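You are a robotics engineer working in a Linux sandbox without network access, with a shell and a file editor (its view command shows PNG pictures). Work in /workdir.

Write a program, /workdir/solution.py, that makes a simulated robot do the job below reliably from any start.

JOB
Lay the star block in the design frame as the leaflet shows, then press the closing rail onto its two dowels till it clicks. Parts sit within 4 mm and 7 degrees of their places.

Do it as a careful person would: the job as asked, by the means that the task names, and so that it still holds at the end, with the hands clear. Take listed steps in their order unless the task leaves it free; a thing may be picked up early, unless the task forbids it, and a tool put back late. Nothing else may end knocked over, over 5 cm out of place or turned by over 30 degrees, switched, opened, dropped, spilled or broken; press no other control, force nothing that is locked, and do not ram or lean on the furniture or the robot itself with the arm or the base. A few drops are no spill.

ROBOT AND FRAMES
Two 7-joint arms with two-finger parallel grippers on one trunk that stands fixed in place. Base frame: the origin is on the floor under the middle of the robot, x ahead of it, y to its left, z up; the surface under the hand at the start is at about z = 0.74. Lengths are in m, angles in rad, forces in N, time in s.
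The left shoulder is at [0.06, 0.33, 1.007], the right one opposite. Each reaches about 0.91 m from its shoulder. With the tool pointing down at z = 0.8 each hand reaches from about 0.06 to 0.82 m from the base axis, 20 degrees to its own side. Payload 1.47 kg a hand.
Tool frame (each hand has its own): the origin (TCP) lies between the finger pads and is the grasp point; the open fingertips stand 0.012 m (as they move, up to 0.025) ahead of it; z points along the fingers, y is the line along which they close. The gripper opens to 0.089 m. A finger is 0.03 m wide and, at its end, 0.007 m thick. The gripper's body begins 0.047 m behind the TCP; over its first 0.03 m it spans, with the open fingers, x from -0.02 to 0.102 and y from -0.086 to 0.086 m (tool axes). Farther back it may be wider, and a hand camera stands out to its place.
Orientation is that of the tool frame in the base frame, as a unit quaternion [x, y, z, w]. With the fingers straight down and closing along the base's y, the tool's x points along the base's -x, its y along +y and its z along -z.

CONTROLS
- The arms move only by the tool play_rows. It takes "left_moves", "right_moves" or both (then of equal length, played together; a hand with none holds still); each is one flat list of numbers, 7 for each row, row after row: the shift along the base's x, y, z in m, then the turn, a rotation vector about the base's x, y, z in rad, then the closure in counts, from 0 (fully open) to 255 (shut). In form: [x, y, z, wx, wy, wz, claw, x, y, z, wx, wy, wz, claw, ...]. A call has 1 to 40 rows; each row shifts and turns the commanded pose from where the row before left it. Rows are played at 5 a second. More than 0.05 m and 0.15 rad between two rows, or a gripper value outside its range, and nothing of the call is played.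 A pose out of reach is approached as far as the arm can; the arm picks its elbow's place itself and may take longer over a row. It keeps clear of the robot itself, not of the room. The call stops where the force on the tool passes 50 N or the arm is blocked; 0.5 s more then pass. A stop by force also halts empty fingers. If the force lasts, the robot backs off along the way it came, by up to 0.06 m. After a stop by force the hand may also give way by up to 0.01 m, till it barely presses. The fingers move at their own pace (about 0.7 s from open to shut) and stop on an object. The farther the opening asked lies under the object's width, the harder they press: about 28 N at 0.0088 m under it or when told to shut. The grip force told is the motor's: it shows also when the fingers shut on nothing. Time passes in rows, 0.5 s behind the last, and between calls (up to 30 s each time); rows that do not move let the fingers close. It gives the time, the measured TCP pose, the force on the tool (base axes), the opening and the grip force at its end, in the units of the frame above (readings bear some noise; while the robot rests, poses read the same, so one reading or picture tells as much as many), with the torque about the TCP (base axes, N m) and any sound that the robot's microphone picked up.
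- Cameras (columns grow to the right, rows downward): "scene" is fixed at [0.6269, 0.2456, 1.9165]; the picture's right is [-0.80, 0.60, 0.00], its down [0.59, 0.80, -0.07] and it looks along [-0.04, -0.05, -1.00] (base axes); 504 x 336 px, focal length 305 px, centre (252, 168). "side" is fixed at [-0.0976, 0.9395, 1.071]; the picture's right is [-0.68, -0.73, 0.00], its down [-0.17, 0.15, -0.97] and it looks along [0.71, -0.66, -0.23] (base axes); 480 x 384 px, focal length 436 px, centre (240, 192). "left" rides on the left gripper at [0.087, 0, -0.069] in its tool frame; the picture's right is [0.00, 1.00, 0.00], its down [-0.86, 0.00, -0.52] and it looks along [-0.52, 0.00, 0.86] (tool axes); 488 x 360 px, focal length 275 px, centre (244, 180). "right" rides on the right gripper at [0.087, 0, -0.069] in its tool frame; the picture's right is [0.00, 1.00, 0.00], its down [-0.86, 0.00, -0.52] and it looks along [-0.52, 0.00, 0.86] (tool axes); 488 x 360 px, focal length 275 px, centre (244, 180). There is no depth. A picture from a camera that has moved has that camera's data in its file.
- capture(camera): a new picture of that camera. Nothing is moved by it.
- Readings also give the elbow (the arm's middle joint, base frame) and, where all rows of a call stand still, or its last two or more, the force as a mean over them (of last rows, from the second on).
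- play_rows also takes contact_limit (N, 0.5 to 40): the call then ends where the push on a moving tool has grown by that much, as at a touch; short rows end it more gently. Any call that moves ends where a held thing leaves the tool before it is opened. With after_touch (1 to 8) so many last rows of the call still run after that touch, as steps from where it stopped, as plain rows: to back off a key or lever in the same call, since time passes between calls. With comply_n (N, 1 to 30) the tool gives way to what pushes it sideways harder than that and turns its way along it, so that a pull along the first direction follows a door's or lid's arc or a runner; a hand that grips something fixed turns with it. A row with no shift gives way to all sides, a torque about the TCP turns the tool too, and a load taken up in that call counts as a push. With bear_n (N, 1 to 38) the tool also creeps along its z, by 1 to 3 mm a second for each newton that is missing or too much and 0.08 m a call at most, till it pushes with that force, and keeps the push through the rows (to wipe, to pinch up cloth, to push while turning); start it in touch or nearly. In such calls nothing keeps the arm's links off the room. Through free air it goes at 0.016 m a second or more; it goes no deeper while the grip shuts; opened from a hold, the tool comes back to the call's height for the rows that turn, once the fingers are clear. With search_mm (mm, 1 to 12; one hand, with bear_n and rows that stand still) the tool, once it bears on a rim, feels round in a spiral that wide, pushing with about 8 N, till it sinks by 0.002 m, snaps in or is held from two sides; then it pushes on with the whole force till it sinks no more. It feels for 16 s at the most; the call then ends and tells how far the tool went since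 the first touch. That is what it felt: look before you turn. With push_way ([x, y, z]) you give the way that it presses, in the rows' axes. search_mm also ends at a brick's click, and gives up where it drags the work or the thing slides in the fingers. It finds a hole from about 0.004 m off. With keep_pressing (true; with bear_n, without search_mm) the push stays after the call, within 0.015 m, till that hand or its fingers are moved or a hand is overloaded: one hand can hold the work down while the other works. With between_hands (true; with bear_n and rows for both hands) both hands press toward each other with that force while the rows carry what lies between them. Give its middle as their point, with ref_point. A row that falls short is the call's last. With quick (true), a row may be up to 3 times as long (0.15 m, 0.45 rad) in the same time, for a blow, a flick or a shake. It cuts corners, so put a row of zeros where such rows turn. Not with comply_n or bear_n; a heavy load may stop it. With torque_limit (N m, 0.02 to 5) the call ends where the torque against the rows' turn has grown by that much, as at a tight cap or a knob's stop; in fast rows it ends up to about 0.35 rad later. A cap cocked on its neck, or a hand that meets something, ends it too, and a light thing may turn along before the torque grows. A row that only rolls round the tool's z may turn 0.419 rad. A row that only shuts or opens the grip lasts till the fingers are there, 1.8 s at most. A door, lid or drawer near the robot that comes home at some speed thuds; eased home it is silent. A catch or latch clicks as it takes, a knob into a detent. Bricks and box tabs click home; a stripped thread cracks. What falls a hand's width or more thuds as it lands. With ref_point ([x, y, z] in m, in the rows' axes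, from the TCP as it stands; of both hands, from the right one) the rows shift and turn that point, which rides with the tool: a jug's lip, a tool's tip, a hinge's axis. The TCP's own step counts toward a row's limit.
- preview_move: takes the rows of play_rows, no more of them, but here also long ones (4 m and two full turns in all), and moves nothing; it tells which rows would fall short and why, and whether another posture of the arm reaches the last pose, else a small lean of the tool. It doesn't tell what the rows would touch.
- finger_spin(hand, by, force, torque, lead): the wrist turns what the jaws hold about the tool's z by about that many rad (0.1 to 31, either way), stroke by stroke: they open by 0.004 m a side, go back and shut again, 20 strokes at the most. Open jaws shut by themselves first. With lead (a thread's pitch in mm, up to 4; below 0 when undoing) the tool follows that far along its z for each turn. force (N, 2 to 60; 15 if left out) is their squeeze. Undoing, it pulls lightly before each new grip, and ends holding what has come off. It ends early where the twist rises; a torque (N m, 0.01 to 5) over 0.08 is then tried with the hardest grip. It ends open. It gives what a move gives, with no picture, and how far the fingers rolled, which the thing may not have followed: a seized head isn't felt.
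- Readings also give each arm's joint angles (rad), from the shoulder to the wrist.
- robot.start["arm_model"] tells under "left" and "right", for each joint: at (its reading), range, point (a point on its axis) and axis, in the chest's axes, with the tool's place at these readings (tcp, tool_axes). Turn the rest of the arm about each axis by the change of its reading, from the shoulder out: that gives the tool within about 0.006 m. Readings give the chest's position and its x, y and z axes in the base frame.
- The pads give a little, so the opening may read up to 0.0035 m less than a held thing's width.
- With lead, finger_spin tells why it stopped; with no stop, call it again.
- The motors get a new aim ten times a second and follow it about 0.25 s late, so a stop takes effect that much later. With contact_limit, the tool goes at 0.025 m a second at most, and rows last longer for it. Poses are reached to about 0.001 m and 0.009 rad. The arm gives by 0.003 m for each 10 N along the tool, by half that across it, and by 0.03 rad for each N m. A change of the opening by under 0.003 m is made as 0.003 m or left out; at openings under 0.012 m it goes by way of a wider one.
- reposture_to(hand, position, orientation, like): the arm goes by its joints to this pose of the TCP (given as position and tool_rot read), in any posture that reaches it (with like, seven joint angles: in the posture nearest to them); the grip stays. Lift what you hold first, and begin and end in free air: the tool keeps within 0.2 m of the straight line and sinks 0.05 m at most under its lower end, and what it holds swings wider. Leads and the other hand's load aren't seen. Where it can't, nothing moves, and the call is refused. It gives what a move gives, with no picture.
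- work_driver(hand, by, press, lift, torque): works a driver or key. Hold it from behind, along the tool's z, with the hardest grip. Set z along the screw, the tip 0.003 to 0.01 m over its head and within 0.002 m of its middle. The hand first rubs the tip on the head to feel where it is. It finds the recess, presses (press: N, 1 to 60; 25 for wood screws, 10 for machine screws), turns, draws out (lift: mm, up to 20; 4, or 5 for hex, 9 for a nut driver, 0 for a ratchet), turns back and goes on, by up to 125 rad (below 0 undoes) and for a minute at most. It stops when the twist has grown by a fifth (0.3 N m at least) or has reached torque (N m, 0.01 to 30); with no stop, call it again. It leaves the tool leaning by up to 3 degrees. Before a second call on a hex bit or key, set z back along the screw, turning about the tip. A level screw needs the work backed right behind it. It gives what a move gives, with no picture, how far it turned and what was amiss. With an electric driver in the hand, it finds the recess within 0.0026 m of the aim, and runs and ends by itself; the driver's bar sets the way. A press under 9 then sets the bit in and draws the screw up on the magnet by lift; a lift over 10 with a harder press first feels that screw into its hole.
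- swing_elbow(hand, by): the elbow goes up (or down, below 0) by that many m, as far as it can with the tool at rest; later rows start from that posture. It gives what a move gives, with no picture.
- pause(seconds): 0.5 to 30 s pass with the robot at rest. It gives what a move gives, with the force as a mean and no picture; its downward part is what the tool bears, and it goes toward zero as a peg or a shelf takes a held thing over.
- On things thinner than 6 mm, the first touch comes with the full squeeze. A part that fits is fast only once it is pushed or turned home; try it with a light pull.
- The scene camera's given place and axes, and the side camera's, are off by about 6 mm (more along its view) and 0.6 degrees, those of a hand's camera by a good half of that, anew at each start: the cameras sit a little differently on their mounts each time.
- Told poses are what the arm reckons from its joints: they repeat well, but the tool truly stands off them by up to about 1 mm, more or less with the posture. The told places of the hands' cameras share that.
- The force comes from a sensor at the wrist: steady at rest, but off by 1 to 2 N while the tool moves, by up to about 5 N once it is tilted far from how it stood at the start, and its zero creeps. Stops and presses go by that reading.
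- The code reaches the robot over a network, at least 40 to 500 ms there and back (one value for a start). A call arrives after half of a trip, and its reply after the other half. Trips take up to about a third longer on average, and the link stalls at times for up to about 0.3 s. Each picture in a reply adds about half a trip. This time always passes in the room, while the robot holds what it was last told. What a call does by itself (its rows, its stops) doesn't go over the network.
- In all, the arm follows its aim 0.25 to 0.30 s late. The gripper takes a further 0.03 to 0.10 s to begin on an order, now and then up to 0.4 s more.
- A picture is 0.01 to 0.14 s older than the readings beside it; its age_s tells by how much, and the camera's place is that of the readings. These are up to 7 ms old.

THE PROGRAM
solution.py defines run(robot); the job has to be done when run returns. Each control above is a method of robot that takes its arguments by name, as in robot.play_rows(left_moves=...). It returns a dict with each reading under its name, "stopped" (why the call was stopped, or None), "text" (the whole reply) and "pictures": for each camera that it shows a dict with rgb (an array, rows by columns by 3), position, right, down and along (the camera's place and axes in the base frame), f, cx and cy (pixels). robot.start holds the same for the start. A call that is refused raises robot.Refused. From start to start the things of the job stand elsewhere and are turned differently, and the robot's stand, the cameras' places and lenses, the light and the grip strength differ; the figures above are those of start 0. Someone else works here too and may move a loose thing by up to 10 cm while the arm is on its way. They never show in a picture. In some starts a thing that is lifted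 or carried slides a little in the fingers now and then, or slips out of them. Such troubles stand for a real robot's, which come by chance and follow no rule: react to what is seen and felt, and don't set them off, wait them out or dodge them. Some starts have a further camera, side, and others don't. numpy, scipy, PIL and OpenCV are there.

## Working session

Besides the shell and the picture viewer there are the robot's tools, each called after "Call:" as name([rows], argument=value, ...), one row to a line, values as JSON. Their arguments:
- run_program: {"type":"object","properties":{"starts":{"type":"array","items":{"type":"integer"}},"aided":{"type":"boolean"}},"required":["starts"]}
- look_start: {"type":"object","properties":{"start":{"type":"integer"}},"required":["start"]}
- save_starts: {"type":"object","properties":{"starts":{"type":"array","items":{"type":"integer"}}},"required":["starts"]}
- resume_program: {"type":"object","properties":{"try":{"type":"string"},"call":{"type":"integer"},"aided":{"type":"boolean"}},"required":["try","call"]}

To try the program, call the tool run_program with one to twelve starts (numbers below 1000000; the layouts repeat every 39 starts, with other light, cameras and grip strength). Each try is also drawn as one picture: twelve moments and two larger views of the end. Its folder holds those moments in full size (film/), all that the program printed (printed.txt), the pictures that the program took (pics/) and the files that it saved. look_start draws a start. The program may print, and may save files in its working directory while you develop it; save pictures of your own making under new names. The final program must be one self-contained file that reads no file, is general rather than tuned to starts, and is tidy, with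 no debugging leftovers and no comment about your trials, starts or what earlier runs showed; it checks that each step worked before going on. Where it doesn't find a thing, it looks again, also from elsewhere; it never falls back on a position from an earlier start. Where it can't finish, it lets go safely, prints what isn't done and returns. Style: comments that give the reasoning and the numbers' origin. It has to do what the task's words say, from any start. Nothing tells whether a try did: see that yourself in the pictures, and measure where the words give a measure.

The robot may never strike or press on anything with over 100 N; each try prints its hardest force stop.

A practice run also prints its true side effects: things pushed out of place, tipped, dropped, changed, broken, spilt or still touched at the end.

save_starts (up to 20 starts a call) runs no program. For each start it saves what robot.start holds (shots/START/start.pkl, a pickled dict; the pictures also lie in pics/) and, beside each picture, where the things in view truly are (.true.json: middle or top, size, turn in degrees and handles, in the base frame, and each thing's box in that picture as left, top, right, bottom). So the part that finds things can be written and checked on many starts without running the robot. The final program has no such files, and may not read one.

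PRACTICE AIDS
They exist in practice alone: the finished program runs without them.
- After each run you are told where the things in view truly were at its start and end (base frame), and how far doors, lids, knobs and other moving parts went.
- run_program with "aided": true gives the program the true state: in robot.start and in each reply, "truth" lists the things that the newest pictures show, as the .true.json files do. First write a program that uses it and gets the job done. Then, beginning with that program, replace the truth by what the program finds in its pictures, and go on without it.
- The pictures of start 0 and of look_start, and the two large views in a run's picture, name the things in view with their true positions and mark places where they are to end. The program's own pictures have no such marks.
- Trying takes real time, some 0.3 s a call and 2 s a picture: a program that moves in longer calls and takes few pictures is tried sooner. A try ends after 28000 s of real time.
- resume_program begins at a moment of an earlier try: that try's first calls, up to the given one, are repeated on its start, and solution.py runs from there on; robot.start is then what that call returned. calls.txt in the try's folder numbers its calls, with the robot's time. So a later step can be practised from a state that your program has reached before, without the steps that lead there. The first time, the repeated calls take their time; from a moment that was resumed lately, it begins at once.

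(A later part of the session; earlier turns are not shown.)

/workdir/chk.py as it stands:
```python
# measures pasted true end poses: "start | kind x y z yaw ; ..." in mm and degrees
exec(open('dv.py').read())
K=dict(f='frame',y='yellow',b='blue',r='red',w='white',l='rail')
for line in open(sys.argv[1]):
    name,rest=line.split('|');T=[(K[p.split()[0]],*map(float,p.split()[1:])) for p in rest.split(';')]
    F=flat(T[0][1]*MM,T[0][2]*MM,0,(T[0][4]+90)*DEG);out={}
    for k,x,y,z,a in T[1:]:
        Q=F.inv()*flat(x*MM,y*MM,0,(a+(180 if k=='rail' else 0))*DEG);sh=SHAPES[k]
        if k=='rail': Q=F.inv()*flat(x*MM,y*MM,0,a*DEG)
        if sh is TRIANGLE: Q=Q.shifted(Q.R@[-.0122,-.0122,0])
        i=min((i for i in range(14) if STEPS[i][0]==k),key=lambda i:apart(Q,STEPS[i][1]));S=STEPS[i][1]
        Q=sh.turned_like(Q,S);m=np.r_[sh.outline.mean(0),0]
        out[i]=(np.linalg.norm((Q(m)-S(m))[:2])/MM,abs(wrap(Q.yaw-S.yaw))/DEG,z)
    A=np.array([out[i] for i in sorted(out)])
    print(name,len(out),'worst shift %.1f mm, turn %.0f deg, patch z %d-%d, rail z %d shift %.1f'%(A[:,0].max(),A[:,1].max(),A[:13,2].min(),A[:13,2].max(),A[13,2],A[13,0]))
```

Call:
run_program(starts=[1182,1183,1184,1185,1186,1187,1188,1189,1190,1191,1192,1193])

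```text
start 1182: the program ran to its end; ended at 577 s after 296 calls; force stops 0; side effects: none; picture: runs/037_start1182/film.png
truly, at the start (base frame, m): design frame middle [0.652, 0.058, 0.755], turned -87.0 degrees; yellow square patch middle [0.652, 0.346, 0.759], turned -87.0 degrees; blue square patch middle [0.395, 0.435, 0.751], turned -37.0 degrees; red triangle patch middle [0.563, -0.153, 0.759], turned -82.0 degrees; white triangle patch middle [0.453, -0.058, 0.752], turned -144.0 degrees; blue square patch middle [0.452, 0.135, 0.751], turned -57.0 degrees; red triangle patch middle [0.655, -0.23, 0.759], turned 9.0 degrees; white triangle patch middle [0.383, -0.348, 0.752], turned 148.0 degrees; blue square patch middle [0.517, 0.423, 0.759], turned -93.0 degrees; red triangle patch middle [0.663, -0.31, 0.759], turned -86.0 degrees; white triangle patch middle [0.648, -0.144, 0.759], turned -176.0 degrees; blue square patch middle [0.652, 0.263, 0.759], turned -92.0 degrees; red triangle patch middle [0.906, -0.221, 0.752], turned 141.0 degrees; white triangle patch middle [0.358, -0.185, 0.752], turned 83.0 degrees; closing rail middle [0.713, 0.436, 0.756], turned -164.0 degrees; star block triangle parts board middle [0.656, -0.228, 0.744], turned -84.0 degrees
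truly, at the end (base frame, m): design frame middle [0.652, 0.058, 0.755], turned -87.0 degrees; yellow square patch middle [0.652, 0.058, 0.77], turned -87.0 degrees; blue square patch middle [0.593, -0.009, 0.771], turned 3.0 degrees; red triangle patch middle [0.713, 0.059, 0.771], turned 3.0 degrees; white triangle patch middle [0.648, 0.122, 0.771], turned -87.0 degrees; blue square patch middle [0.717, -0.004, 0.771], turned -87.0 degrees; red triangle patch middle [0.651, 0.121, 0.771], turned 93.0 degrees; white triangle patch middle [0.588, 0.053, 0.771], turned 3.0 degrees; blue square patch middle [0.587, 0.119, 0.771], turned -177.0 degrees; red triangle patch middle [0.654, -0.005, 0.771], turned -87.0 degrees; white triangle patch middle [0.655, -0.008, 0.771], turned 93.0 degrees; blue square patch middle [0.712, 0.125, 0.771], turned -88.0 degrees; red triangle patch middle [0.591, 0.056, 0.771], turned -178.0 degrees; white triangle patch middle [0.716, 0.062, 0.771], turned -176.0 degrees; closing rail middle [0.546, 0.052, 0.767], turned 93.0 degrees; doll quilt middle [0.641, -0.482, 0.759], its own corners [[0.617, -0.524, 0.741], [0.552, -0.471, 0.741], [0.773, -0.482, 0.741], [0.725, -0.597, 0.741]], 26% lying open
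Done: the star block is laid and the rail has clicked home.

start 1183: the program ran to its end; ended at 617 s after 322 calls; force stops 0; side effects: none; picture: runs/037_start1183/film.png
truly, at the start (base frame, m): design frame middle [0.577, 0.112, 0.755], turned -84.0 degrees; yellow square patch middle [0.59, 0.441, 0.759], turned -91.0 degrees; blue square patch middle [0.509, 0.61, 0.756], turned -141.0 degrees; red triangle patch middle [0.53, -0.08, 0.759], turned -92.0 degrees; white triangle patch middle [0.278, -0.125, 0.752], turned -179.0 degrees; blue square patch middle [0.444, 0.393, 0.757], turned -10.0 degrees; red triangle patch middle [0.607, -0.171, 0.759], turned -1.0 degrees; white triangle patch middle [0.484, -0.302, 0.759], turned -111.0 degrees; blue square patch middle [0.453, 0.516, 0.758], turned -78.0 degrees; red triangle patch middle [0.695, -0.272, 0.759], turned 54.0 degrees; white triangle patch middle [0.616, -0.085, 0.759], turned 174.0 degrees; blue square patch middle [0.584, 0.358, 0.759], turned -96.0 degrees; red triangle patch middle [0.704, -0.169, 0.759], turned 94.0 degrees; white triangle patch middle [0.696, -0.091, 0.759], turned -91.0 degrees; closing rail middle [0.727, 0.468, 0.756], turned -132.0 degrees; star block triangle parts board middle [0.609, -0.169, 0.744], turned -94.0 degrees
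truly, at the end (base frame, m): design frame middle [0.577, 0.112, 0.755], turned -84.0 degrees; yellow square patch middle [0.578, 0.112, 0.77], turned -174.0 degrees; blue square patch middle [0.633, 0.183, 0.771], turned -174.0 degrees; red triangle patch middle [0.64, 0.118, 0.771], turned 7.0 degrees; white triangle patch middle [0.587, 0.049, 0.771], turned 96.0 degrees; blue square patch middle [0.522, 0.042, 0.771], turned 6.0 degrees; red triangle patch middle [0.583, 0.049, 0.771], turned -84.0 degrees; white triangle patch middle [0.515, 0.103, 0.771], turned 6.0 degrees; blue square patch middle [0.508, 0.169, 0.771], turned -174.0 degrees; red triangle patch middle [0.572, 0.174, 0.771], turned 95.0 degrees; white triangle patch middle [0.642, 0.121, 0.771], turned -174.0 degrees; blue square patch middle [0.647, 0.056, 0.77], turned -174.0 degrees; red triangle patch middle [0.517, 0.106, 0.771], turned -174.0 degrees; white triangle patch middle [0.57, 0.177, 0.771], turned -85.0 degrees; closing rail middle [0.472, 0.101, 0.767], turned 96.0 degrees; doll quilt middle [0.591, -0.432, 0.759], its own corners [[0.567, -0.474, 0.741], [0.502, -0.421, 0.741], [0.723, -0.432, 0.741], [0.675, -0.547, 0.741]], 26% lying open
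Looking again: the blue part has moved.
Looking again: stopped in row 5 (left hand): the held thing left the tool; the commanded pose is now the measured one.
Done: the star block is laid and the rail has clicked home.

start 1184: the program ran to its end; ended at 642 s after 319 calls; force stops 0; side effects: none; picture: runs/037_start1184/film.png
truly, at the start (base frame, m): design frame middle [0.645, 0.065, 0.755], turned -91.0 degrees; yellow square patch middle [0.646, 0.367, 0.759], turned -80.0 degrees; blue square patch middle [0.472, 0.356, 0.751], turned 177.0 degrees; red triangle patch middle [0.487, -0.125, 0.759], turned -122.0 degrees; white triangle patch middle [0.545, -0.221, 0.759], turned -95.0 degrees; blue square patch middle [0.441, 0.234, 0.751], turned 124.0 degrees; red triangle patch middle [0.628, -0.226, 0.759], turned 1.0 degrees; white triangle patch middle [0.609, -0.359, 0.759], turned 12.0 degrees; blue square patch middle [0.62, 0.483, 0.759], turned 27.0 degrees; red triangle patch middle [0.709, -0.355, 0.759], turned -120.0 degrees; white triangle patch middle [0.633, -0.141, 0.759], turned 176.0 degrees; blue square patch middle [0.668, 0.275, 0.759], turned -68.0 degrees; red triangle patch middle [0.832, -0.212, 0.752], turned 31.0 degrees; white triangle patch middle [0.468, -0.309, 0.758], turned -142.0 degrees; closing rail middle [0.735, 0.378, 0.756], turned -83.0 degrees; star block triangle parts board middle [0.629, -0.225, 0.744], turned -92.0 degrees
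truly, at the end (base frame, m): design frame middle [0.644, 0.065, 0.755], turned -92.0 degrees; yellow square patch middle [0.645, 0.066, 0.771], turned -92.0 degrees; blue square patch middle [0.581, 0.003, 0.771], turned 178.0 degrees; red triangle patch middle [0.708, 0.062, 0.771], turned -2.0 degrees; white triangle patch middle [0.645, 0.131, 0.771], turned -91.0 degrees; blue square patch middle [0.584, 0.131, 0.771], turned 89.0 degrees; red triangle patch middle [0.648, 0.127, 0.771], turned 88.0 degrees; white triangle patch middle [0.58, 0.066, 0.771], turned 0.0 degrees; blue square patch middle [0.71, 0.128, 0.771], turned -2.0 degrees; red triangle patch middle [0.642, 0.002, 0.771], turned -92.0 degrees; white triangle patch middle [0.645, 0.0, 0.771], turned 89.0 degrees; blue square patch middle [0.706, -0.001, 0.771], turned -91.0 degrees; red triangle patch middle [0.583, 0.069, 0.771], turned 178.0 degrees; white triangle patch middle [0.71, 0.065, 0.771], turned 179.0 degrees; closing rail middle [0.539, 0.068, 0.767], turned 88.0 degrees; doll quilt middle [0.641, -0.482, 0.759], its own corners [[0.617, -0.524, 0.741], [0.552, -0.471, 0.741], [0.773, -0.482, 0.741], [0.725, -0.597, 0.741]], 26% lying open
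Looking again: the white part has moved.
Done: the star block is laid and the rail has clicked home.

start 1185: the program ran to its end; ended at 523 s after 318 calls; force stops 0; side effects: none; picture: runs/037_start1185/film.png
truly, at the start (base frame, m): design frame middle [0.611, 0.171, 0.755], turned -93.0 degrees; yellow square patch middle [0.582, 0.488, 0.759], turned -86.0 degrees; blue square patch middle [0.437, 0.548, 0.757], turned -174.0 degrees; red triangle patch middle [0.512, -0.046, 0.759], turned -96.0 degrees; white triangle patch middle [0.5, -0.128, 0.759], turned -101.0 degrees; blue square patch middle [0.469, 0.662, 0.751], turned -24.0 degrees; red triangle patch middle [0.582, -0.142, 0.759], turned -5.0 degrees; white triangle patch middle [0.491, -0.213, 0.759], turned 84.0 degrees; blue square patch middle [0.487, 0.397, 0.759], turned -116.0 degrees; red triangle patch middle [0.571, -0.222, 0.759], turned -100.0 degrees; white triangle patch middle [0.66, -0.071, 0.759], turned -170.0 degrees; blue square patch middle [0.747, 0.488, 0.755], turned 170.0 degrees; red triangle patch middle [0.679, -0.218, 0.759], turned 104.0 degrees; white triangle patch middle [0.373, 0.096, 0.752], turned 150.0 degrees; closing rail middle [0.672, 0.489, 0.756], turned -89.0 degrees; star block triangle parts board middle [0.584, -0.141, 0.744], turned -98.0 degrees
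truly, at the end (base frame, m): design frame middle [0.611, 0.171, 0.755], turned -93.0 degrees; yellow square patch middle [0.612, 0.171, 0.771], turned -93.0 degrees; blue square patch middle [0.552, 0.239, 0.771], turned 86.0 degrees; red triangle patch middle [0.617, 0.234, 0.771], turned 87.0 degrees; white triangle patch middle [0.547, 0.172, 0.771], turned -3.0 degrees; blue square patch middle [0.678, 0.232, 0.77], turned -93.0 degrees; red triangle patch middle [0.674, 0.166, 0.771], turned -3.0 degrees; white triangle patch middle [0.675, 0.169, 0.771], turned 177.0 degrees; blue square patch middle [0.67, 0.104, 0.771], turned 177.0 degrees; red triangle patch middle [0.606, 0.108, 0.771], turned -93.0 degrees; white triangle patch middle [0.613, 0.236, 0.771], turned -93.0 degrees; blue square patch middle [0.544, 0.111, 0.771], turned 177.0 degrees; red triangle patch middle [0.55, 0.175, 0.771], turned 177.0 degrees; white triangle patch middle [0.608, 0.106, 0.771], turned 87.0 degrees; closing rail middle [0.505, 0.177, 0.767], turned 87.0 degrees; star block square parts board middle [0.582, 0.488, 0.744], turned -89.0 degrees
Looking again: the part is not where it should be in the fingers.
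Done: the star block is laid and the rail has clicked home.

start 1186: the program ran to its end; ended at 565 s after 317 calls; force stops 0; side effects: none; picture: runs/037_start1186/film.png
truly, at the start (base frame, m): design frame middle [0.632, 0.218, 0.755], turned -90.0 degrees; yellow square patch middle [0.648, 0.506, 0.759], turned -85.0 degrees; blue square patch middle [0.562, 0.448, 0.759], turned -83.0 degrees; red triangle patch middle [0.379, 0.183, 0.752], turned 149.0 degrees; white triangle patch middle [0.538, 0.055, 0.759], turned 86.0 degrees; blue square patch middle [0.812, 0.56, 0.756], turned -37.0 degrees; red triangle patch middle [0.635, -0.066, 0.759], turned 3.0 degrees; white triangle patch middle [0.656, -0.204, 0.757], turned 68.0 degrees; blue square patch middle [0.427, 0.596, 0.751], turned 102.0 degrees; red triangle patch middle [0.412, -0.196, 0.752], turned 159.0 degrees; white triangle patch middle [0.637, 0.02, 0.759], turned 178.0 degrees; blue square patch middle [0.567, 0.687, 0.751], turned 140.0 degrees; red triangle patch middle [0.855, -0.071, 0.752], turned -96.0 degrees; white triangle patch middle [0.718, 0.02, 0.759], turned -87.0 degrees; closing rail middle [0.737, 0.51, 0.756], turned -88.0 degrees; star block triangle parts board middle [0.636, -0.065, 0.744], turned -90.0 degrees
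truly, at the end (base frame, m): design frame middle [0.632, 0.218, 0.755], turned -90.0 degrees; yellow square patch middle [0.634, 0.218, 0.77], turned -90.0 degrees; blue square patch middle [0.696, 0.283, 0.77], turned -90.0 degrees; red triangle patch middle [0.634, 0.281, 0.771], turned 90.0 degrees; white triangle patch middle [0.697, 0.22, 0.771], turned 180.0 degrees; blue square patch middle [0.57, 0.154, 0.771], turned -90.0 degrees; red triangle patch middle [0.695, 0.217, 0.771], turned 0.0 degrees; white triangle patch middle [0.635, 0.152, 0.771], turned 90.0 degrees; blue square patch middle [0.571, 0.283, 0.771], turned 90.0 degrees; red triangle patch middle [0.632, 0.155, 0.771], turned -90.0 degrees; white triangle patch middle [0.632, 0.284, 0.771], turned -90.0 degrees; blue square patch middle [0.697, 0.154, 0.77], turned 90.0 degrees; red triangle patch middle [0.57, 0.219, 0.771], turned 180.0 degrees; white triangle patch middle [0.569, 0.216, 0.771], turned 0.0 degrees; closing rail middle [0.526, 0.218, 0.767], turned 90.0 degrees; star block square parts board middle [0.648, 0.506, 0.744], turned -88.0 degrees
Done: the star block is laid and the rail has clicked home.

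start 1187: the program ran to its end; ended at 669 s after 332 calls; force stops 0; side effects: none; picture: runs/037_start1187/film.png
truly, at the start (base frame, m): design frame middle [0.576, 0.17, 0.755], turned -90.0 degrees; yellow square patch middle [0.597, 0.485, 0.759], turned -87.0 degrees; blue square patch middle [0.76, 0.545, 0.756], turned 115.0 degrees; red triangle patch middle [0.483, -0.034, 0.759], turned -91.0 degrees; white triangle patch middle [0.479, -0.117, 0.759], turned -96.0 degrees; blue square patch middle [0.594, 0.599, 0.759], turned 125.0 degrees; red triangle patch middle [0.562, -0.124, 0.759], turned 0.0 degrees; white triangle patch middle [0.412, -0.264, 0.751], turned -148.0 degrees; blue square patch middle [0.497, 0.582, 0.759], turned -60.0 degrees; red triangle patch middle [0.557, -0.204, 0.759], turned -95.0 degrees; white triangle patch middle [0.569, -0.039, 0.759], turned 175.0 degrees; blue square patch middle [0.722, 0.45, 0.759], turned -158.0 degrees; red triangle patch middle [0.652, -0.25, 0.759], turned 139.0 degrees; white triangle patch middle [0.649, -0.043, 0.759], turned -90.0 degrees; closing rail middle [0.343, 0.361, 0.748], turned -73.0 degrees; star block triangle parts board middle [0.563, -0.123, 0.744], turned -93.0 degrees
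truly, at the end (base frame, m): design frame middle [0.576, 0.17, 0.755], turned -90.0 degrees; yellow square patch middle [0.577, 0.169, 0.771], turned -90.0 degrees; blue square patch middle [0.513, 0.106, 0.771], turned 90.0 degrees; red triangle patch middle [0.575, 0.107, 0.771], turned -90.0 degrees; white triangle patch middle [0.575, 0.236, 0.771], turned -90.0 degrees; blue square patch middle [0.64, 0.234, 0.77], turned 90.0 degrees; red triangle patch middle [0.638, 0.168, 0.771], turned 0.0 degrees; white triangle patch middle [0.579, 0.105, 0.771], turned 90.0 degrees; blue square patch middle [0.513, 0.234, 0.771], turned 0.0 degrees; red triangle patch middle [0.515, 0.171, 0.771], turned -179.0 degrees; white triangle patch middle [0.641, 0.172, 0.771], turned -179.0 degrees; blue square patch middle [0.64, 0.107, 0.77], turned -180.0 degrees; red triangle patch middle [0.579, 0.233, 0.771], turned 90.0 degrees; white triangle patch middle [0.512, 0.169, 0.771], turned 0.0 degrees; closing rail middle [0.47, 0.17, 0.767], turned -90.0 degrees; star block square parts board middle [0.597, 0.485, 0.744], turned -90.0 degrees
Looking again: stopped in row 5 (left hand): the held thing left the tool; the commanded pose is now the measured one.
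Looking again: stopped in row 8 (left hand): the held thing left the tool; the commanded pose is now the measured one.
Done: the star block is laid and the rail has clicked home.

start 1188: the program ran to its end; ended at 634 s after 369 calls; force stops 0; side effects: none; picture: runs/037_start1188/film.png
truly, at the start (base frame, m): design frame middle [0.603, 0.206, 0.755], turned -88.0 degrees; yellow square patch middle [0.625, 0.485, 0.759], turned -83.0 degrees; blue square patch middle [0.477, 0.597, 0.758], turned -36.0 degrees; red triangle patch middle [0.534, -0.011, 0.759], turned -80.0 degrees; white triangle patch middle [0.519, -0.103, 0.759], turned 39.0 degrees; blue square patch middle [0.474, 0.417, 0.756], turned 121.0 degrees; red triangle patch middle [0.629, -0.084, 0.759], turned 11.0 degrees; white triangle patch middle [0.742, -0.189, 0.759], turned 146.0 degrees; blue square patch middle [0.637, 0.637, 0.756], turned -175.0 degrees; red triangle patch middle [0.491, -0.225, 0.751], turned 152.0 degrees; white triangle patch middle [0.619, 0.001, 0.759], turned -174.0 degrees; blue square patch middle [0.827, 0.474, 0.751], turned -169.0 degrees; red triangle patch middle [0.871, -0.062, 0.752], turned 119.0 degrees; white triangle patch middle [0.698, 0.013, 0.759], turned -79.0 degrees; closing rail middle [0.715, 0.491, 0.756], turned -86.0 degrees; star block triangle parts board middle [0.63, -0.082, 0.744], turned -82.0 degrees
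truly, at the end (base frame, m): design frame middle [0.603, 0.205, 0.755], turned -88.0 degrees; yellow square patch middle [0.605, 0.205, 0.77], turned -87.0 degrees; blue square patch middle [0.538, 0.267, 0.771], turned -88.0 degrees; red triangle patch middle [0.606, 0.143, 0.771], turned -87.0 degrees; white triangle patch middle [0.668, 0.209, 0.771], turned -177.0 degrees; blue square patch middle [0.664, 0.272, 0.771], turned 92.0 degrees; red triangle patch middle [0.666, 0.207, 0.771], turned 3.0 degrees; white triangle patch middle [0.608, 0.141, 0.771], turned 92.0 degrees; blue square patch middle [0.67, 0.144, 0.77], turned 92.0 degrees; red triangle patch middle [0.602, 0.269, 0.771], turned 92.0 degrees; white triangle patch middle [0.6, 0.271, 0.771], turned -88.0 degrees; blue square patch middle [0.543, 0.139, 0.771], turned 92.0 degrees; red triangle patch middle [0.543, 0.204, 0.771], turned -177.0 degrees; white triangle patch middle [0.54, 0.201, 0.771], turned 3.0 degrees; closing rail middle [0.498, 0.201, 0.767], turned 92.0 degrees; star block square parts board middle [0.625, 0.485, 0.744], turned -86.0 degrees
Looking again: the blue part has moved.
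Looking again: the part is not where it should be in the fingers.
Looking again: stopped in row 4 (left hand): the held thing left the tool; the commanded pose is now the measured one.
Done: the star block is laid and the rail has clicked home.

start 1189: the program ran to its end; ended at 600 s after 327 calls; force stops 0; side effects: none; picture: runs/037_start1189/film.png
truly, at the start (base frame, m): design frame middle [0.55, 0.057, 0.755], turned -89.0 degrees; yellow square patch middle [0.552, 0.357, 0.759], turned -68.0 degrees; blue square patch middle [0.414, 0.397, 0.759], turned -116.0 degrees; red triangle patch middle [0.502, -0.13, 0.759], turned -88.0 degrees; white triangle patch middle [0.342, -0.176, 0.752], turned 34.0 degrees; blue square patch middle [0.376, 0.257, 0.751], turned -109.0 degrees; red triangle patch middle [0.585, -0.216, 0.759], turned 3.0 degrees; white triangle patch middle [0.442, -0.373, 0.756], turned 93.0 degrees; blue square patch middle [0.528, 0.228, 0.759], turned 179.0 degrees; red triangle patch middle [0.529, -0.355, 0.758], turned 154.0 degrees; white triangle patch middle [0.587, -0.13, 0.759], turned 178.0 degrees; blue square patch middle [0.39, 0.535, 0.751], turned 176.0 degrees; red triangle patch middle [0.697, -0.293, 0.759], turned 103.0 degrees; white triangle patch middle [0.668, -0.13, 0.759], turned -87.0 degrees; closing rail middle [0.775, 0.472, 0.748], turned -75.0 degrees; doll quilt middle [0.591, -0.482, 0.759], its own corners [[0.567, -0.524, 0.741], [0.502, -0.471, 0.741], [0.723, -0.482, 0.741], [0.675, -0.597, 0.741]], 26% lying open
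truly, at the end (base frame, m): design frame middle [0.55, 0.057, 0.755], turned -89.0 degrees; yellow square patch middle [0.551, 0.057, 0.77], turned -88.0 degrees; blue square patch middle [0.49, -0.008, 0.77], turned -89.0 degrees; red triangle patch middle [0.613, 0.057, 0.771], turned 1.0 degrees; white triangle patch middle [0.553, -0.008, 0.771], turned 91.0 degrees; blue square patch middle [0.614, -0.006, 0.77], turned -179.0 degrees; red triangle patch middle [0.552, -0.006, 0.771], turned -89.0 degrees; white triangle patch middle [0.486, 0.055, 0.771], turned 2.0 degrees; blue square patch middle [0.613, 0.122, 0.771], turned -179.0 degrees; red triangle patch middle [0.49, 0.057, 0.771], turned -178.0 degrees; white triangle patch middle [0.615, 0.059, 0.771], turned -179.0 degrees; blue square patch middle [0.488, 0.12, 0.771], turned 91.0 degrees; red triangle patch middle [0.551, 0.119, 0.771], turned 91.0 degrees; white triangle patch middle [0.549, 0.122, 0.771], turned -89.0 degrees; closing rail middle [0.444, 0.055, 0.767], turned 91.0 degrees; doll quilt middle [0.591, -0.482, 0.759], its own corners [[0.567, -0.524, 0.741], [0.502, -0.471, 0.741], [0.723, -0.482, 0.741], [0.675, -0.597, 0.741]], 26% lying open
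Looking again: the blue part has moved.
Done: the star block is laid and the rail has clicked home.

start 1190: the program ran to its end; ended at 547 s after 306 calls; force stops 0; side effects: none; picture: runs/037_start1190/film.png
truly, at the start (base frame, m): design frame middle [0.685, 0.111, 0.755], turned -92.0 degrees; yellow square patch middle [0.664, 0.415, 0.759], turned -88.0 degrees; blue square patch middle [0.558, 0.453, 0.759], turned -134.0 degrees; red triangle patch middle [0.408, 0.083, 0.752], turned 161.0 degrees; white triangle patch middle [0.544, -0.176, 0.758], turned -84.0 degrees; blue square patch middle [0.453, 0.291, 0.751], turned 20.0 degrees; red triangle patch middle [0.68, -0.166, 0.759], turned 6.0 degrees; white triangle patch middle [0.519, -0.277, 0.756], turned -139.0 degrees; blue square patch middle [0.451, 0.535, 0.751], turned -74.0 degrees; red triangle patch middle [0.684, -0.246, 0.759], turned -89.0 degrees; white triangle patch middle [0.678, -0.08, 0.759], turned -179.0 degrees; blue square patch middle [0.618, 0.306, 0.759], turned -75.0 degrees; red triangle patch middle [0.817, -0.254, 0.76], turned -170.0 degrees; white triangle patch middle [0.758, -0.076, 0.759], turned -84.0 degrees; closing rail middle [0.746, 0.486, 0.756], turned 89.0 degrees; star block triangle parts board middle [0.681, -0.164, 0.744], turned -87.0 degrees
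truly, at the end (base frame, m): design frame middle [0.685, 0.111, 0.755], turned -92.0 degrees; yellow square patch middle [0.686, 0.111, 0.771], turned -92.0 degrees; blue square patch middle [0.745, 0.044, 0.771], turned 178.0 degrees; red triangle patch middle [0.69, 0.174, 0.771], turned 88.0 degrees; white triangle patch middle [0.687, 0.177, 0.771], turned -92.0 degrees; blue square patch middle [0.626, 0.178, 0.771], turned -2.0 degrees; red triangle patch middle [0.748, 0.107, 0.771], turned -2.0 degrees; white triangle patch middle [0.684, 0.045, 0.771], turned 88.0 degrees; blue square patch middle [0.62, 0.05, 0.771], turned -92.0 degrees; red triangle patch middle [0.681, 0.048, 0.771], turned -92.0 degrees; white triangle patch middle [0.749, 0.11, 0.771], turned 178.0 degrees; blue square patch middle [0.751, 0.173, 0.77], turned -92.0 degrees; red triangle patch middle [0.623, 0.116, 0.771], turned 177.0 degrees; white triangle patch middle [0.621, 0.112, 0.771], turned -2.0 degrees; closing rail middle [0.579, 0.115, 0.767], turned 88.0 degrees
Done: the star block is laid and the rail has clicked home.

start 1191: the program ran to its end; ended at 667 s after 330 calls; force stops 0; side effects: none; picture: runs/037_start1191/film.png
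truly, at the start (base frame, m): design frame middle [0.571, 0.077, 0.755], turned -87.0 degrees; yellow square patch middle [0.575, 0.385, 0.759], turned -76.0 degrees; blue square patch middle [0.443, 0.413, 0.759], turned -170.0 degrees; red triangle patch middle [0.409, -0.124, 0.757], turned -122.0 degrees; white triangle patch middle [0.483, -0.228, 0.759], turned -92.0 degrees; blue square patch middle [0.466, 0.315, 0.759], turned 6.0 degrees; red triangle patch middle [0.566, -0.23, 0.759], turned 4.0 degrees; white triangle patch middle [0.471, -0.355, 0.759], turned -66.0 degrees; blue square patch middle [0.581, 0.497, 0.759], turned -128.0 degrees; red triangle patch middle [0.6, -0.357, 0.76], turned 72.0 degrees; white triangle patch middle [0.567, -0.144, 0.759], turned 179.0 degrees; blue square patch middle [0.575, 0.288, 0.759], turned -20.0 degrees; red triangle patch middle [0.725, -0.275, 0.752], turned -62.0 degrees; white triangle patch middle [0.689, -0.163, 0.762], turned 131.0 degrees; closing rail middle [0.697, 0.415, 0.756], turned 91.0 degrees; star block triangle parts board middle [0.567, -0.229, 0.744], turned -89.0 degrees
truly, at the end (base frame, m): design frame middle [0.571, 0.077, 0.755], turned -87.0 degrees; yellow square patch middle [0.572, 0.078, 0.77], turned -87.0 degrees; blue square patch middle [0.505, 0.138, 0.77], turned -177.0 degrees; red triangle patch middle [0.574, 0.014, 0.771], turned -87.0 degrees; white triangle patch middle [0.566, 0.142, 0.771], turned -87.0 degrees; blue square patch middle [0.638, 0.017, 0.771], turned 3.0 degrees; red triangle patch middle [0.633, 0.079, 0.771], turned 3.0 degrees; white triangle patch middle [0.508, 0.071, 0.771], turned 3.0 degrees; blue square patch middle [0.631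, 0.145, 0.77], turned -176.0 degrees; red triangle patch middle [0.569, 0.139, 0.771], turned 94.0 degrees; white triangle patch middle [0.635, 0.082, 0.771], turned -178.0 degrees; blue square patch middle [0.513, 0.009, 0.771], turned -87.0 degrees; red triangle patch middle [0.509, 0.075, 0.771], turned -177.0 degrees; white triangle patch middle [0.576, 0.011, 0.771], turned 93.0 degrees; closing rail middle [0.465, 0.071, 0.767], turned -87.0 degrees; doll quilt middle [0.591, -0.482, 0.759], its own corners [[0.567, -0.524, 0.741], [0.502, -0.471, 0.741], [0.723, -0.482, 0.741], [0.675, -0.597, 0.741]], 26% lying open
Looking again: stopped in row 10 (left hand): the held thing left the tool; the commanded pose is now the measured one.
Looking again: the white part has moved.
Done: the star block is laid and the rail has clicked home.

start 1192: the program ran to its end; ended at 588 s after 312 calls; force stops 0; side effects: none; picture: runs/037_start1192/film.png
truly, at the start (base frame, m): design frame middle [0.608, 0.018, 0.755], turned -92.0 degrees; yellow square patch middle [0.636, 0.305, 0.759], turned -87.0 degrees; blue square patch middle [0.658, 0.515, 0.751], turned -98.0 degrees; red triangle patch middle [0.543, -0.184, 0.759], turned -89.0 degrees; white triangle patch middle [0.542, -0.267, 0.759], turned -94.0 degrees; blue square patch middle [0.509, 0.234, 0.759], turned -97.0 degrees; red triangle patch middle [0.625, -0.271, 0.759], turned 2.0 degrees; white triangle patch middle [0.459, -0.392, 0.756], turned -116.0 degrees; blue square patch middle [0.686, 0.201, 0.759], turned 110.0 degrees; red triangle patch middle [0.581, -0.41, 0.758], turned 94.0 degrees; white triangle patch middle [0.629, -0.185, 0.759], turned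 177.0 degrees; blue square patch middle [0.591, 0.219, 0.759], turned 85.0 degrees; red triangle patch middle [0.83, -0.355, 0.752], turned -11.0 degrees; white triangle patch middle [0.709, -0.187, 0.759], turned -88.0 degrees; closing rail middle [0.803, 0.308, 0.754], turned -7.0 degrees; doll quilt middle [0.641, -0.532, 0.759], its own corners [[0.617, -0.574, 0.741], [0.552, -0.521, 0.741], [0.773, -0.532, 0.741], [0.725, -0.647, 0.741]], 26% lying open
truly, at the end (base frame, m): design frame middle [0.608, 0.018, 0.755], turned -92.0 degrees; yellow square patch middle [0.609, 0.018, 0.771], turned -92.0 degrees; blue square patch middle [0.543, -0.044, 0.77], turned 178.0 degrees; red triangle patch middle [0.671, 0.015, 0.771], turned -2.0 degrees; white triangle patch middle [0.609, 0.083, 0.771], turned -92.0 degrees; blue square patch middle [0.548, 0.084, 0.771], turned -92.0 degrees; red triangle patch middle [0.605, -0.045, 0.771], turned -92.0 degrees; white triangle patch middle [0.673, 0.017, 0.771], turned 179.0 degrees; blue square patch middle [0.67, -0.048, 0.77], turned 88.0 degrees; red triangle patch middle [0.612, 0.08, 0.771], turned 88.0 degrees; white triangle patch middle [0.609, -0.047, 0.771], turned 88.0 degrees; blue square patch middle [0.674, 0.08, 0.77], turned 89.0 degrees; red triangle patch middle [0.547, 0.021, 0.771], turned 178.0 degrees; white triangle patch middle [0.544, 0.018, 0.771], turned -2.0 degrees; closing rail middle [0.502, 0.021, 0.767], turned -92.0 degrees; doll quilt middle [0.641, -0.531, 0.759], its own corners [[0.617, -0.574, 0.741], [0.552, -0.521, 0.741], [0.773, -0.532, 0.741], [0.725, -0.647, 0.741]], 26% lying open
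Done: the star block is laid and the rail has clicked home.

start 1193: the program ran to its end; ended at 670 s after 365 calls; force stops 0; side effects: none; picture: runs/037_start1193/film.png
truly, at the start (base frame, m): design frame middle [0.605, 0.018, 0.755], turned -98.0 degrees; yellow square patch middle [0.586, 0.305, 0.759], turned -87.0 degrees; blue square patch middle [0.342, 0.284, 0.751], turned 0.0 degrees; red triangle patch middle [0.35, 0.027, 0.752], turned -68.0 degrees; white triangle patch middle [0.449, -0.213, 0.761], turned -36.0 degrees; blue square patch middle [0.359, 0.435, 0.751], turned 177.0 degrees; red triangle patch middle [0.572, -0.279, 0.759], turned 0.0 degrees; white triangle patch middle [0.488, -0.358, 0.759], turned 89.0 degrees; blue square patch middle [0.589, 0.425, 0.759], turned 86.0 degrees; red triangle patch middle [0.636, -0.415, 0.759], turned 6.0 degrees; white triangle patch middle [0.579, -0.193, 0.759], turned 175.0 degrees; blue square patch middle [0.433, 0.214, 0.757], turned -126.0 degrees; red triangle patch middle [0.813, -0.301, 0.752], turned -60.0 degrees; white triangle patch middle [0.659, -0.197, 0.759], turned -90.0 degrees; closing rail middle [0.768, 0.358, 0.748], turned 117.0 degrees; star block triangle parts board middle [0.573, -0.277, 0.744], turned -93.0 degrees
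truly, at the end (base frame, m): design frame middle [0.605, 0.019, 0.755], turned -98.0 degrees; yellow square patch middle [0.605, 0.018, 0.77], turned -99.0 degrees; blue square patch middle [0.551, 0.091, 0.77], turned -8.0 degrees; red triangle patch middle [0.666, 0.008, 0.771], turned -9.0 degrees; white triangle patch middle [0.541, 0.026, 0.771], turned -9.0 degrees; blue square patch middle [0.533, -0.036, 0.77], turned -98.0 degrees; red triangle patch middle [0.595, -0.044, 0.771], turned -98.0 degrees; white triangle patch middle [0.597, -0.046, 0.771], turned 82.0 degrees; blue square patch middle [0.677, 0.073, 0.77], turned 82.0 degrees; red triangle patch middle [0.616, 0.081, 0.771], turned 82.0 degrees; white triangle patch middle [0.669, 0.01, 0.771], turned 172.0 degrees; blue square patch middle [0.659, -0.053, 0.77], turned 171.0 degrees; red triangle patch middle [0.544, 0.029, 0.771], turned 171.0 degrees; white triangle patch middle [0.614, 0.083, 0.771], turned -99.0 degrees; closing rail middle [0.5, 0.034, 0.767], turned -98.0 degrees; doll quilt middle [0.591, -0.532, 0.759], its own corners [[0.567, -0.574, 0.741], [0.502, -0.521, 0.741], [0.723, -0.532, 0.741], [0.675, -0.647, 0.741]], 26% lying open
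Done: the star block is laid and the rail has clicked home.
```

```bash
cd /workdir; cat > e37.txt <<'E'
1182|f 652 58 755 -87;y 652 58 770 -87;b 593 -9 771 3;r 713 59 771 3;w 648 122 771 -87;b 717 -4 771 -87;r 651 121 771 93;w 588 53 771 3;b 587 119 771 -177;r 654 -5 771 -87;w 655 -8 771 93;b 712 125 771 -88;r 591 56 771 -178;w 716 62 771 -176;l 546 52 767 93
1183|f 577 112 755 -84;y 578 112 770 -174;b 633 183 771 -174;r 640 118 771 7;w 587 49 771 96;b 522 42 771 6;r 583 49 771 -84;w 515 103 771 6;b 508 169 771 -174;r 572 174 771 95;w 642 121 771 -174;b 647 56 770 -174;r 517 106 771 -174;w 570 177 771 -85;l 472 101 767 96
1184|f 644 65 755 -92;y 645 66 771 -92;b 581 3 771 178;r 708 62 771 -2;w 645 131 771 -91;b 584 131 771 89;r 648 127 771 88;w 580 66 771 0;b 710 128 771 -2;r 642 2 771 -92;w 645 0 771 89;b 706 -1 771 -91;r 583 69 771 178;w 710 65 771 179;l 539 68 767 88
1185|f 611 171 755 -93;y 612 171 771 -93;b 552 239 771 86;r 617 234 771 87;w 547 172 771 -3;b 678 232 770 -93;r 674 166 771 -3;w 675 169 771 177;b 670 104 771 177;r 606 108 771 -93;w 613 236 771 -93;b 544 111 771 177;r 550 175 771 177;w 608 106 771 87;l 505 177 767 87
1186|f 632 218 755 -90;y 634 218 770 -90;b 696 283 770 -90;r 634 281 771 90;w 697 220 771 180;b 570 154 771 -90;r 695 217 771 0;w 635 152 771 90;b 571 283 771 90;r 632 155 771 -90;w 632 284 771 -90;b 697 154 770 90;r 570 219 771 180;w 569 216 771 0;l 526 218 767 90
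1187|f 576 170 755 -90;y 577 169 771 -90;b 513 106 771 90;r 575 107 771 -90;w 575 236 771 -90;b 640 234 770 90;r 638 168 771 0;w 579 105 771 90;b 513 234 771 0;r 515 171 771 -179;w 641 172 771 -179;b 640 107 770 -180;r 579 233 771 90;w 512 169 771 0;l 470 170 767 -90
1188|f 603 205 755 -88;y 605 205 770 -87;b 538 267 771 -88;r 606 143 771 -87;w 668 209 771 -177;b 664 272 771 92;r 666 207 771 3;w 608 141 771 92;b 670 144 770 92;r 602 269 771 92;w 600 271 771 -88;b 543 139 771 92;r 543 204 771 -177;w 540 201 771 3;l 498 201 767 92
1189|f 550 57 755 -89;y 551 57 770 -88;b 490 -8 770 -89;r 613 57 771 1;w 553 -8 771 91;b 614 -6 770 -179;r 552 -6 771 -89;w 486 55 771 2;b 613 122 771 -179;r 490 57 771 -178;w 615 59 771 -179;b 488 120 771 91;r 551 119 771 91;w 549 122 771 -89;l 444 55 767 91
1190|f 685 111 755 -92;y 686 111 771 -92;b 745 44 771 178;r 690 174 771 88;w 687 177 771 -92;b 626 178 771 -2;r 748 107 771 -2;w 684 45 771 88;b 620 50 771 -92;r 681 48 771 -92;w 749 110 771 178;b 751 173 770 -92;r 623 116 771 177;w 621 112 771 -2;l 579 115 767 88
1191|f 571 77 755 -87;y 572 78 770 -87;b 505 138 770 -177;r 574 14 771 -87;w 566 142 771 -87;b 638 17 771 3;r 633 79 771 3;w 508 71 771 3;b 631 145 770 -176;r 569 139 771 94;w 635 82 771 -178;b 513 9 771 -87;r 509 75 771 -177;w 576 11 771 93;l 465 71 767 -87
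1192|f 608 18 755 -92;y 609 18 771 -92;b 543 -44 770 178;r 671 15 771 -2;w 609 83 771 -92;b 548 84 771 -92;r 605 -45 771 -92;w 673 17 771 179;b 670 -48 770 88;r 612 80 771 88;w 609 -47 771 88;b 674 80 770 89;r 547 21 771 178;w 544 18 771 -2;l 502 21 767 -92
1193|f 605 19 755 -98;y 605 18 770 -99;b 551 91 770 -8;r 666 8 771 -9;w 541 26 771 -9;b 533 -36 770 -98;r 595 -44 771 -98;w 597 -46 771 82;b 677 73 770 82;r 616 81 771 82;w 669 10 771 172;b 659 -53 770 171;r 544 29 771 171;w 614 83 771 -99;l 500 34 767 -98
E
python3 chk.py e37.txt; cmp solution.py final_a.py && cmp solution.py runs/037_start1193/solution.py && echo "solution.py is the tested file"
for f in runs/035_*/printed.txt runs/037_*/printed.txt; do grep -h "Looking again" $f | cut -c16-60 | sed 's/row [0-9]* ([a-z]* hand)/row/; s/the [a-z]* part has moved/a part has moved/; s/no [a-z]* part/no part/' | sed "s|^|$(basename $(dirname $f) | cut -c10-) |"; done | awk '{s=$1; $1=""; k=substr($0,1,32); n[k]++; if(!seen[k,s]++) t[k]++} END{for(k in n) print n[k]" times in "t[k]" tries:"k}'; head -24 solution.py
```

```text
1182 14 worst shift 2.6 mm, turn 1 deg, patch z 770-771, rail z 767 shift 0.6
1183 14 worst shift 2.6 mm, turn 1 deg, patch z 770-771, rail z 767 shift 0.1
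1184 14 worst shift 2.9 mm, turn 2 deg, patch z 771-771, rail z 767 shift 0.9
1185 14 worst shift 1.8 mm, turn 1 deg, patch z 770-771, rail z 767 shift 0.6
1186 14 worst shift 3.0 mm, turn 0 deg, patch z 770-771, rail z 767 shift 0.3
1187 14 worst shift 2.1 mm, turn 1 deg, patch z 770-771, rail z 767 shift 0.3
1188 14 worst shift 2.5 mm, turn 1 deg, patch z 770-771, rail z 767 shift 0.7
1189 14 worst shift 2.7 mm, turn 1 deg, patch z 770-771, rail z 767 shift 0.4
1190 14 worst shift 2.6 mm, turn 1 deg, patch z 770-771, rail z 767 shift 0.5
1191 14 worst shift 2.5 mm, turn 1 deg, patch z 770-771, rail z 767 shift 0.6
1192 14 worst shift 2.4 mm, turn 1 deg, patch z 770-771, rail z 767 shift 0.8
1193 14 worst shift 1.6 mm, turn 1 deg, patch z 770-771, rail z 767 shift 0.4
solution.py is the tested file
4 times in 2 tries: no part is to be seen within re
2 times in 2 tries: the part is not where it should
1 times in 1 tries: the rail does not go onto its d
6 times in 5 tries: stopped in row: the held thing
1 times in 1 tries: the red part does not lie in it
11 times in 11 tries: a part has moved.
"""Lays the friendship star block in its design frame and presses the closing rail home.

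Everything is found with the two hand cameras. They give no depth, so the known shapes of
the kit are fitted to the pictures' colours and edges. The job goes like this:

1. Survey the table for the frame, the leaflet and the parts.
2. Calibrate each hand's camera on the frame.
3. Row by row, as the leaflet shows: take a patch by its knob, measure it in the fingers
   together with the frame, lower it by touch, slide it home and check it in a picture.
4. Put the rail onto its dowels, press it until it clicks, and check the whole block.

A step that fails its check raises Setback. The hands are then emptied, the robot looks
again, and the job goes on from what is seen to be done.
"""

import contextlib
import itertools

import cv2
import numpy as np
from scipy.optimize import least_squares
from scipy.spatial.transform import Rotation

MM, DEG = 1e-3, np.pi / 180
```

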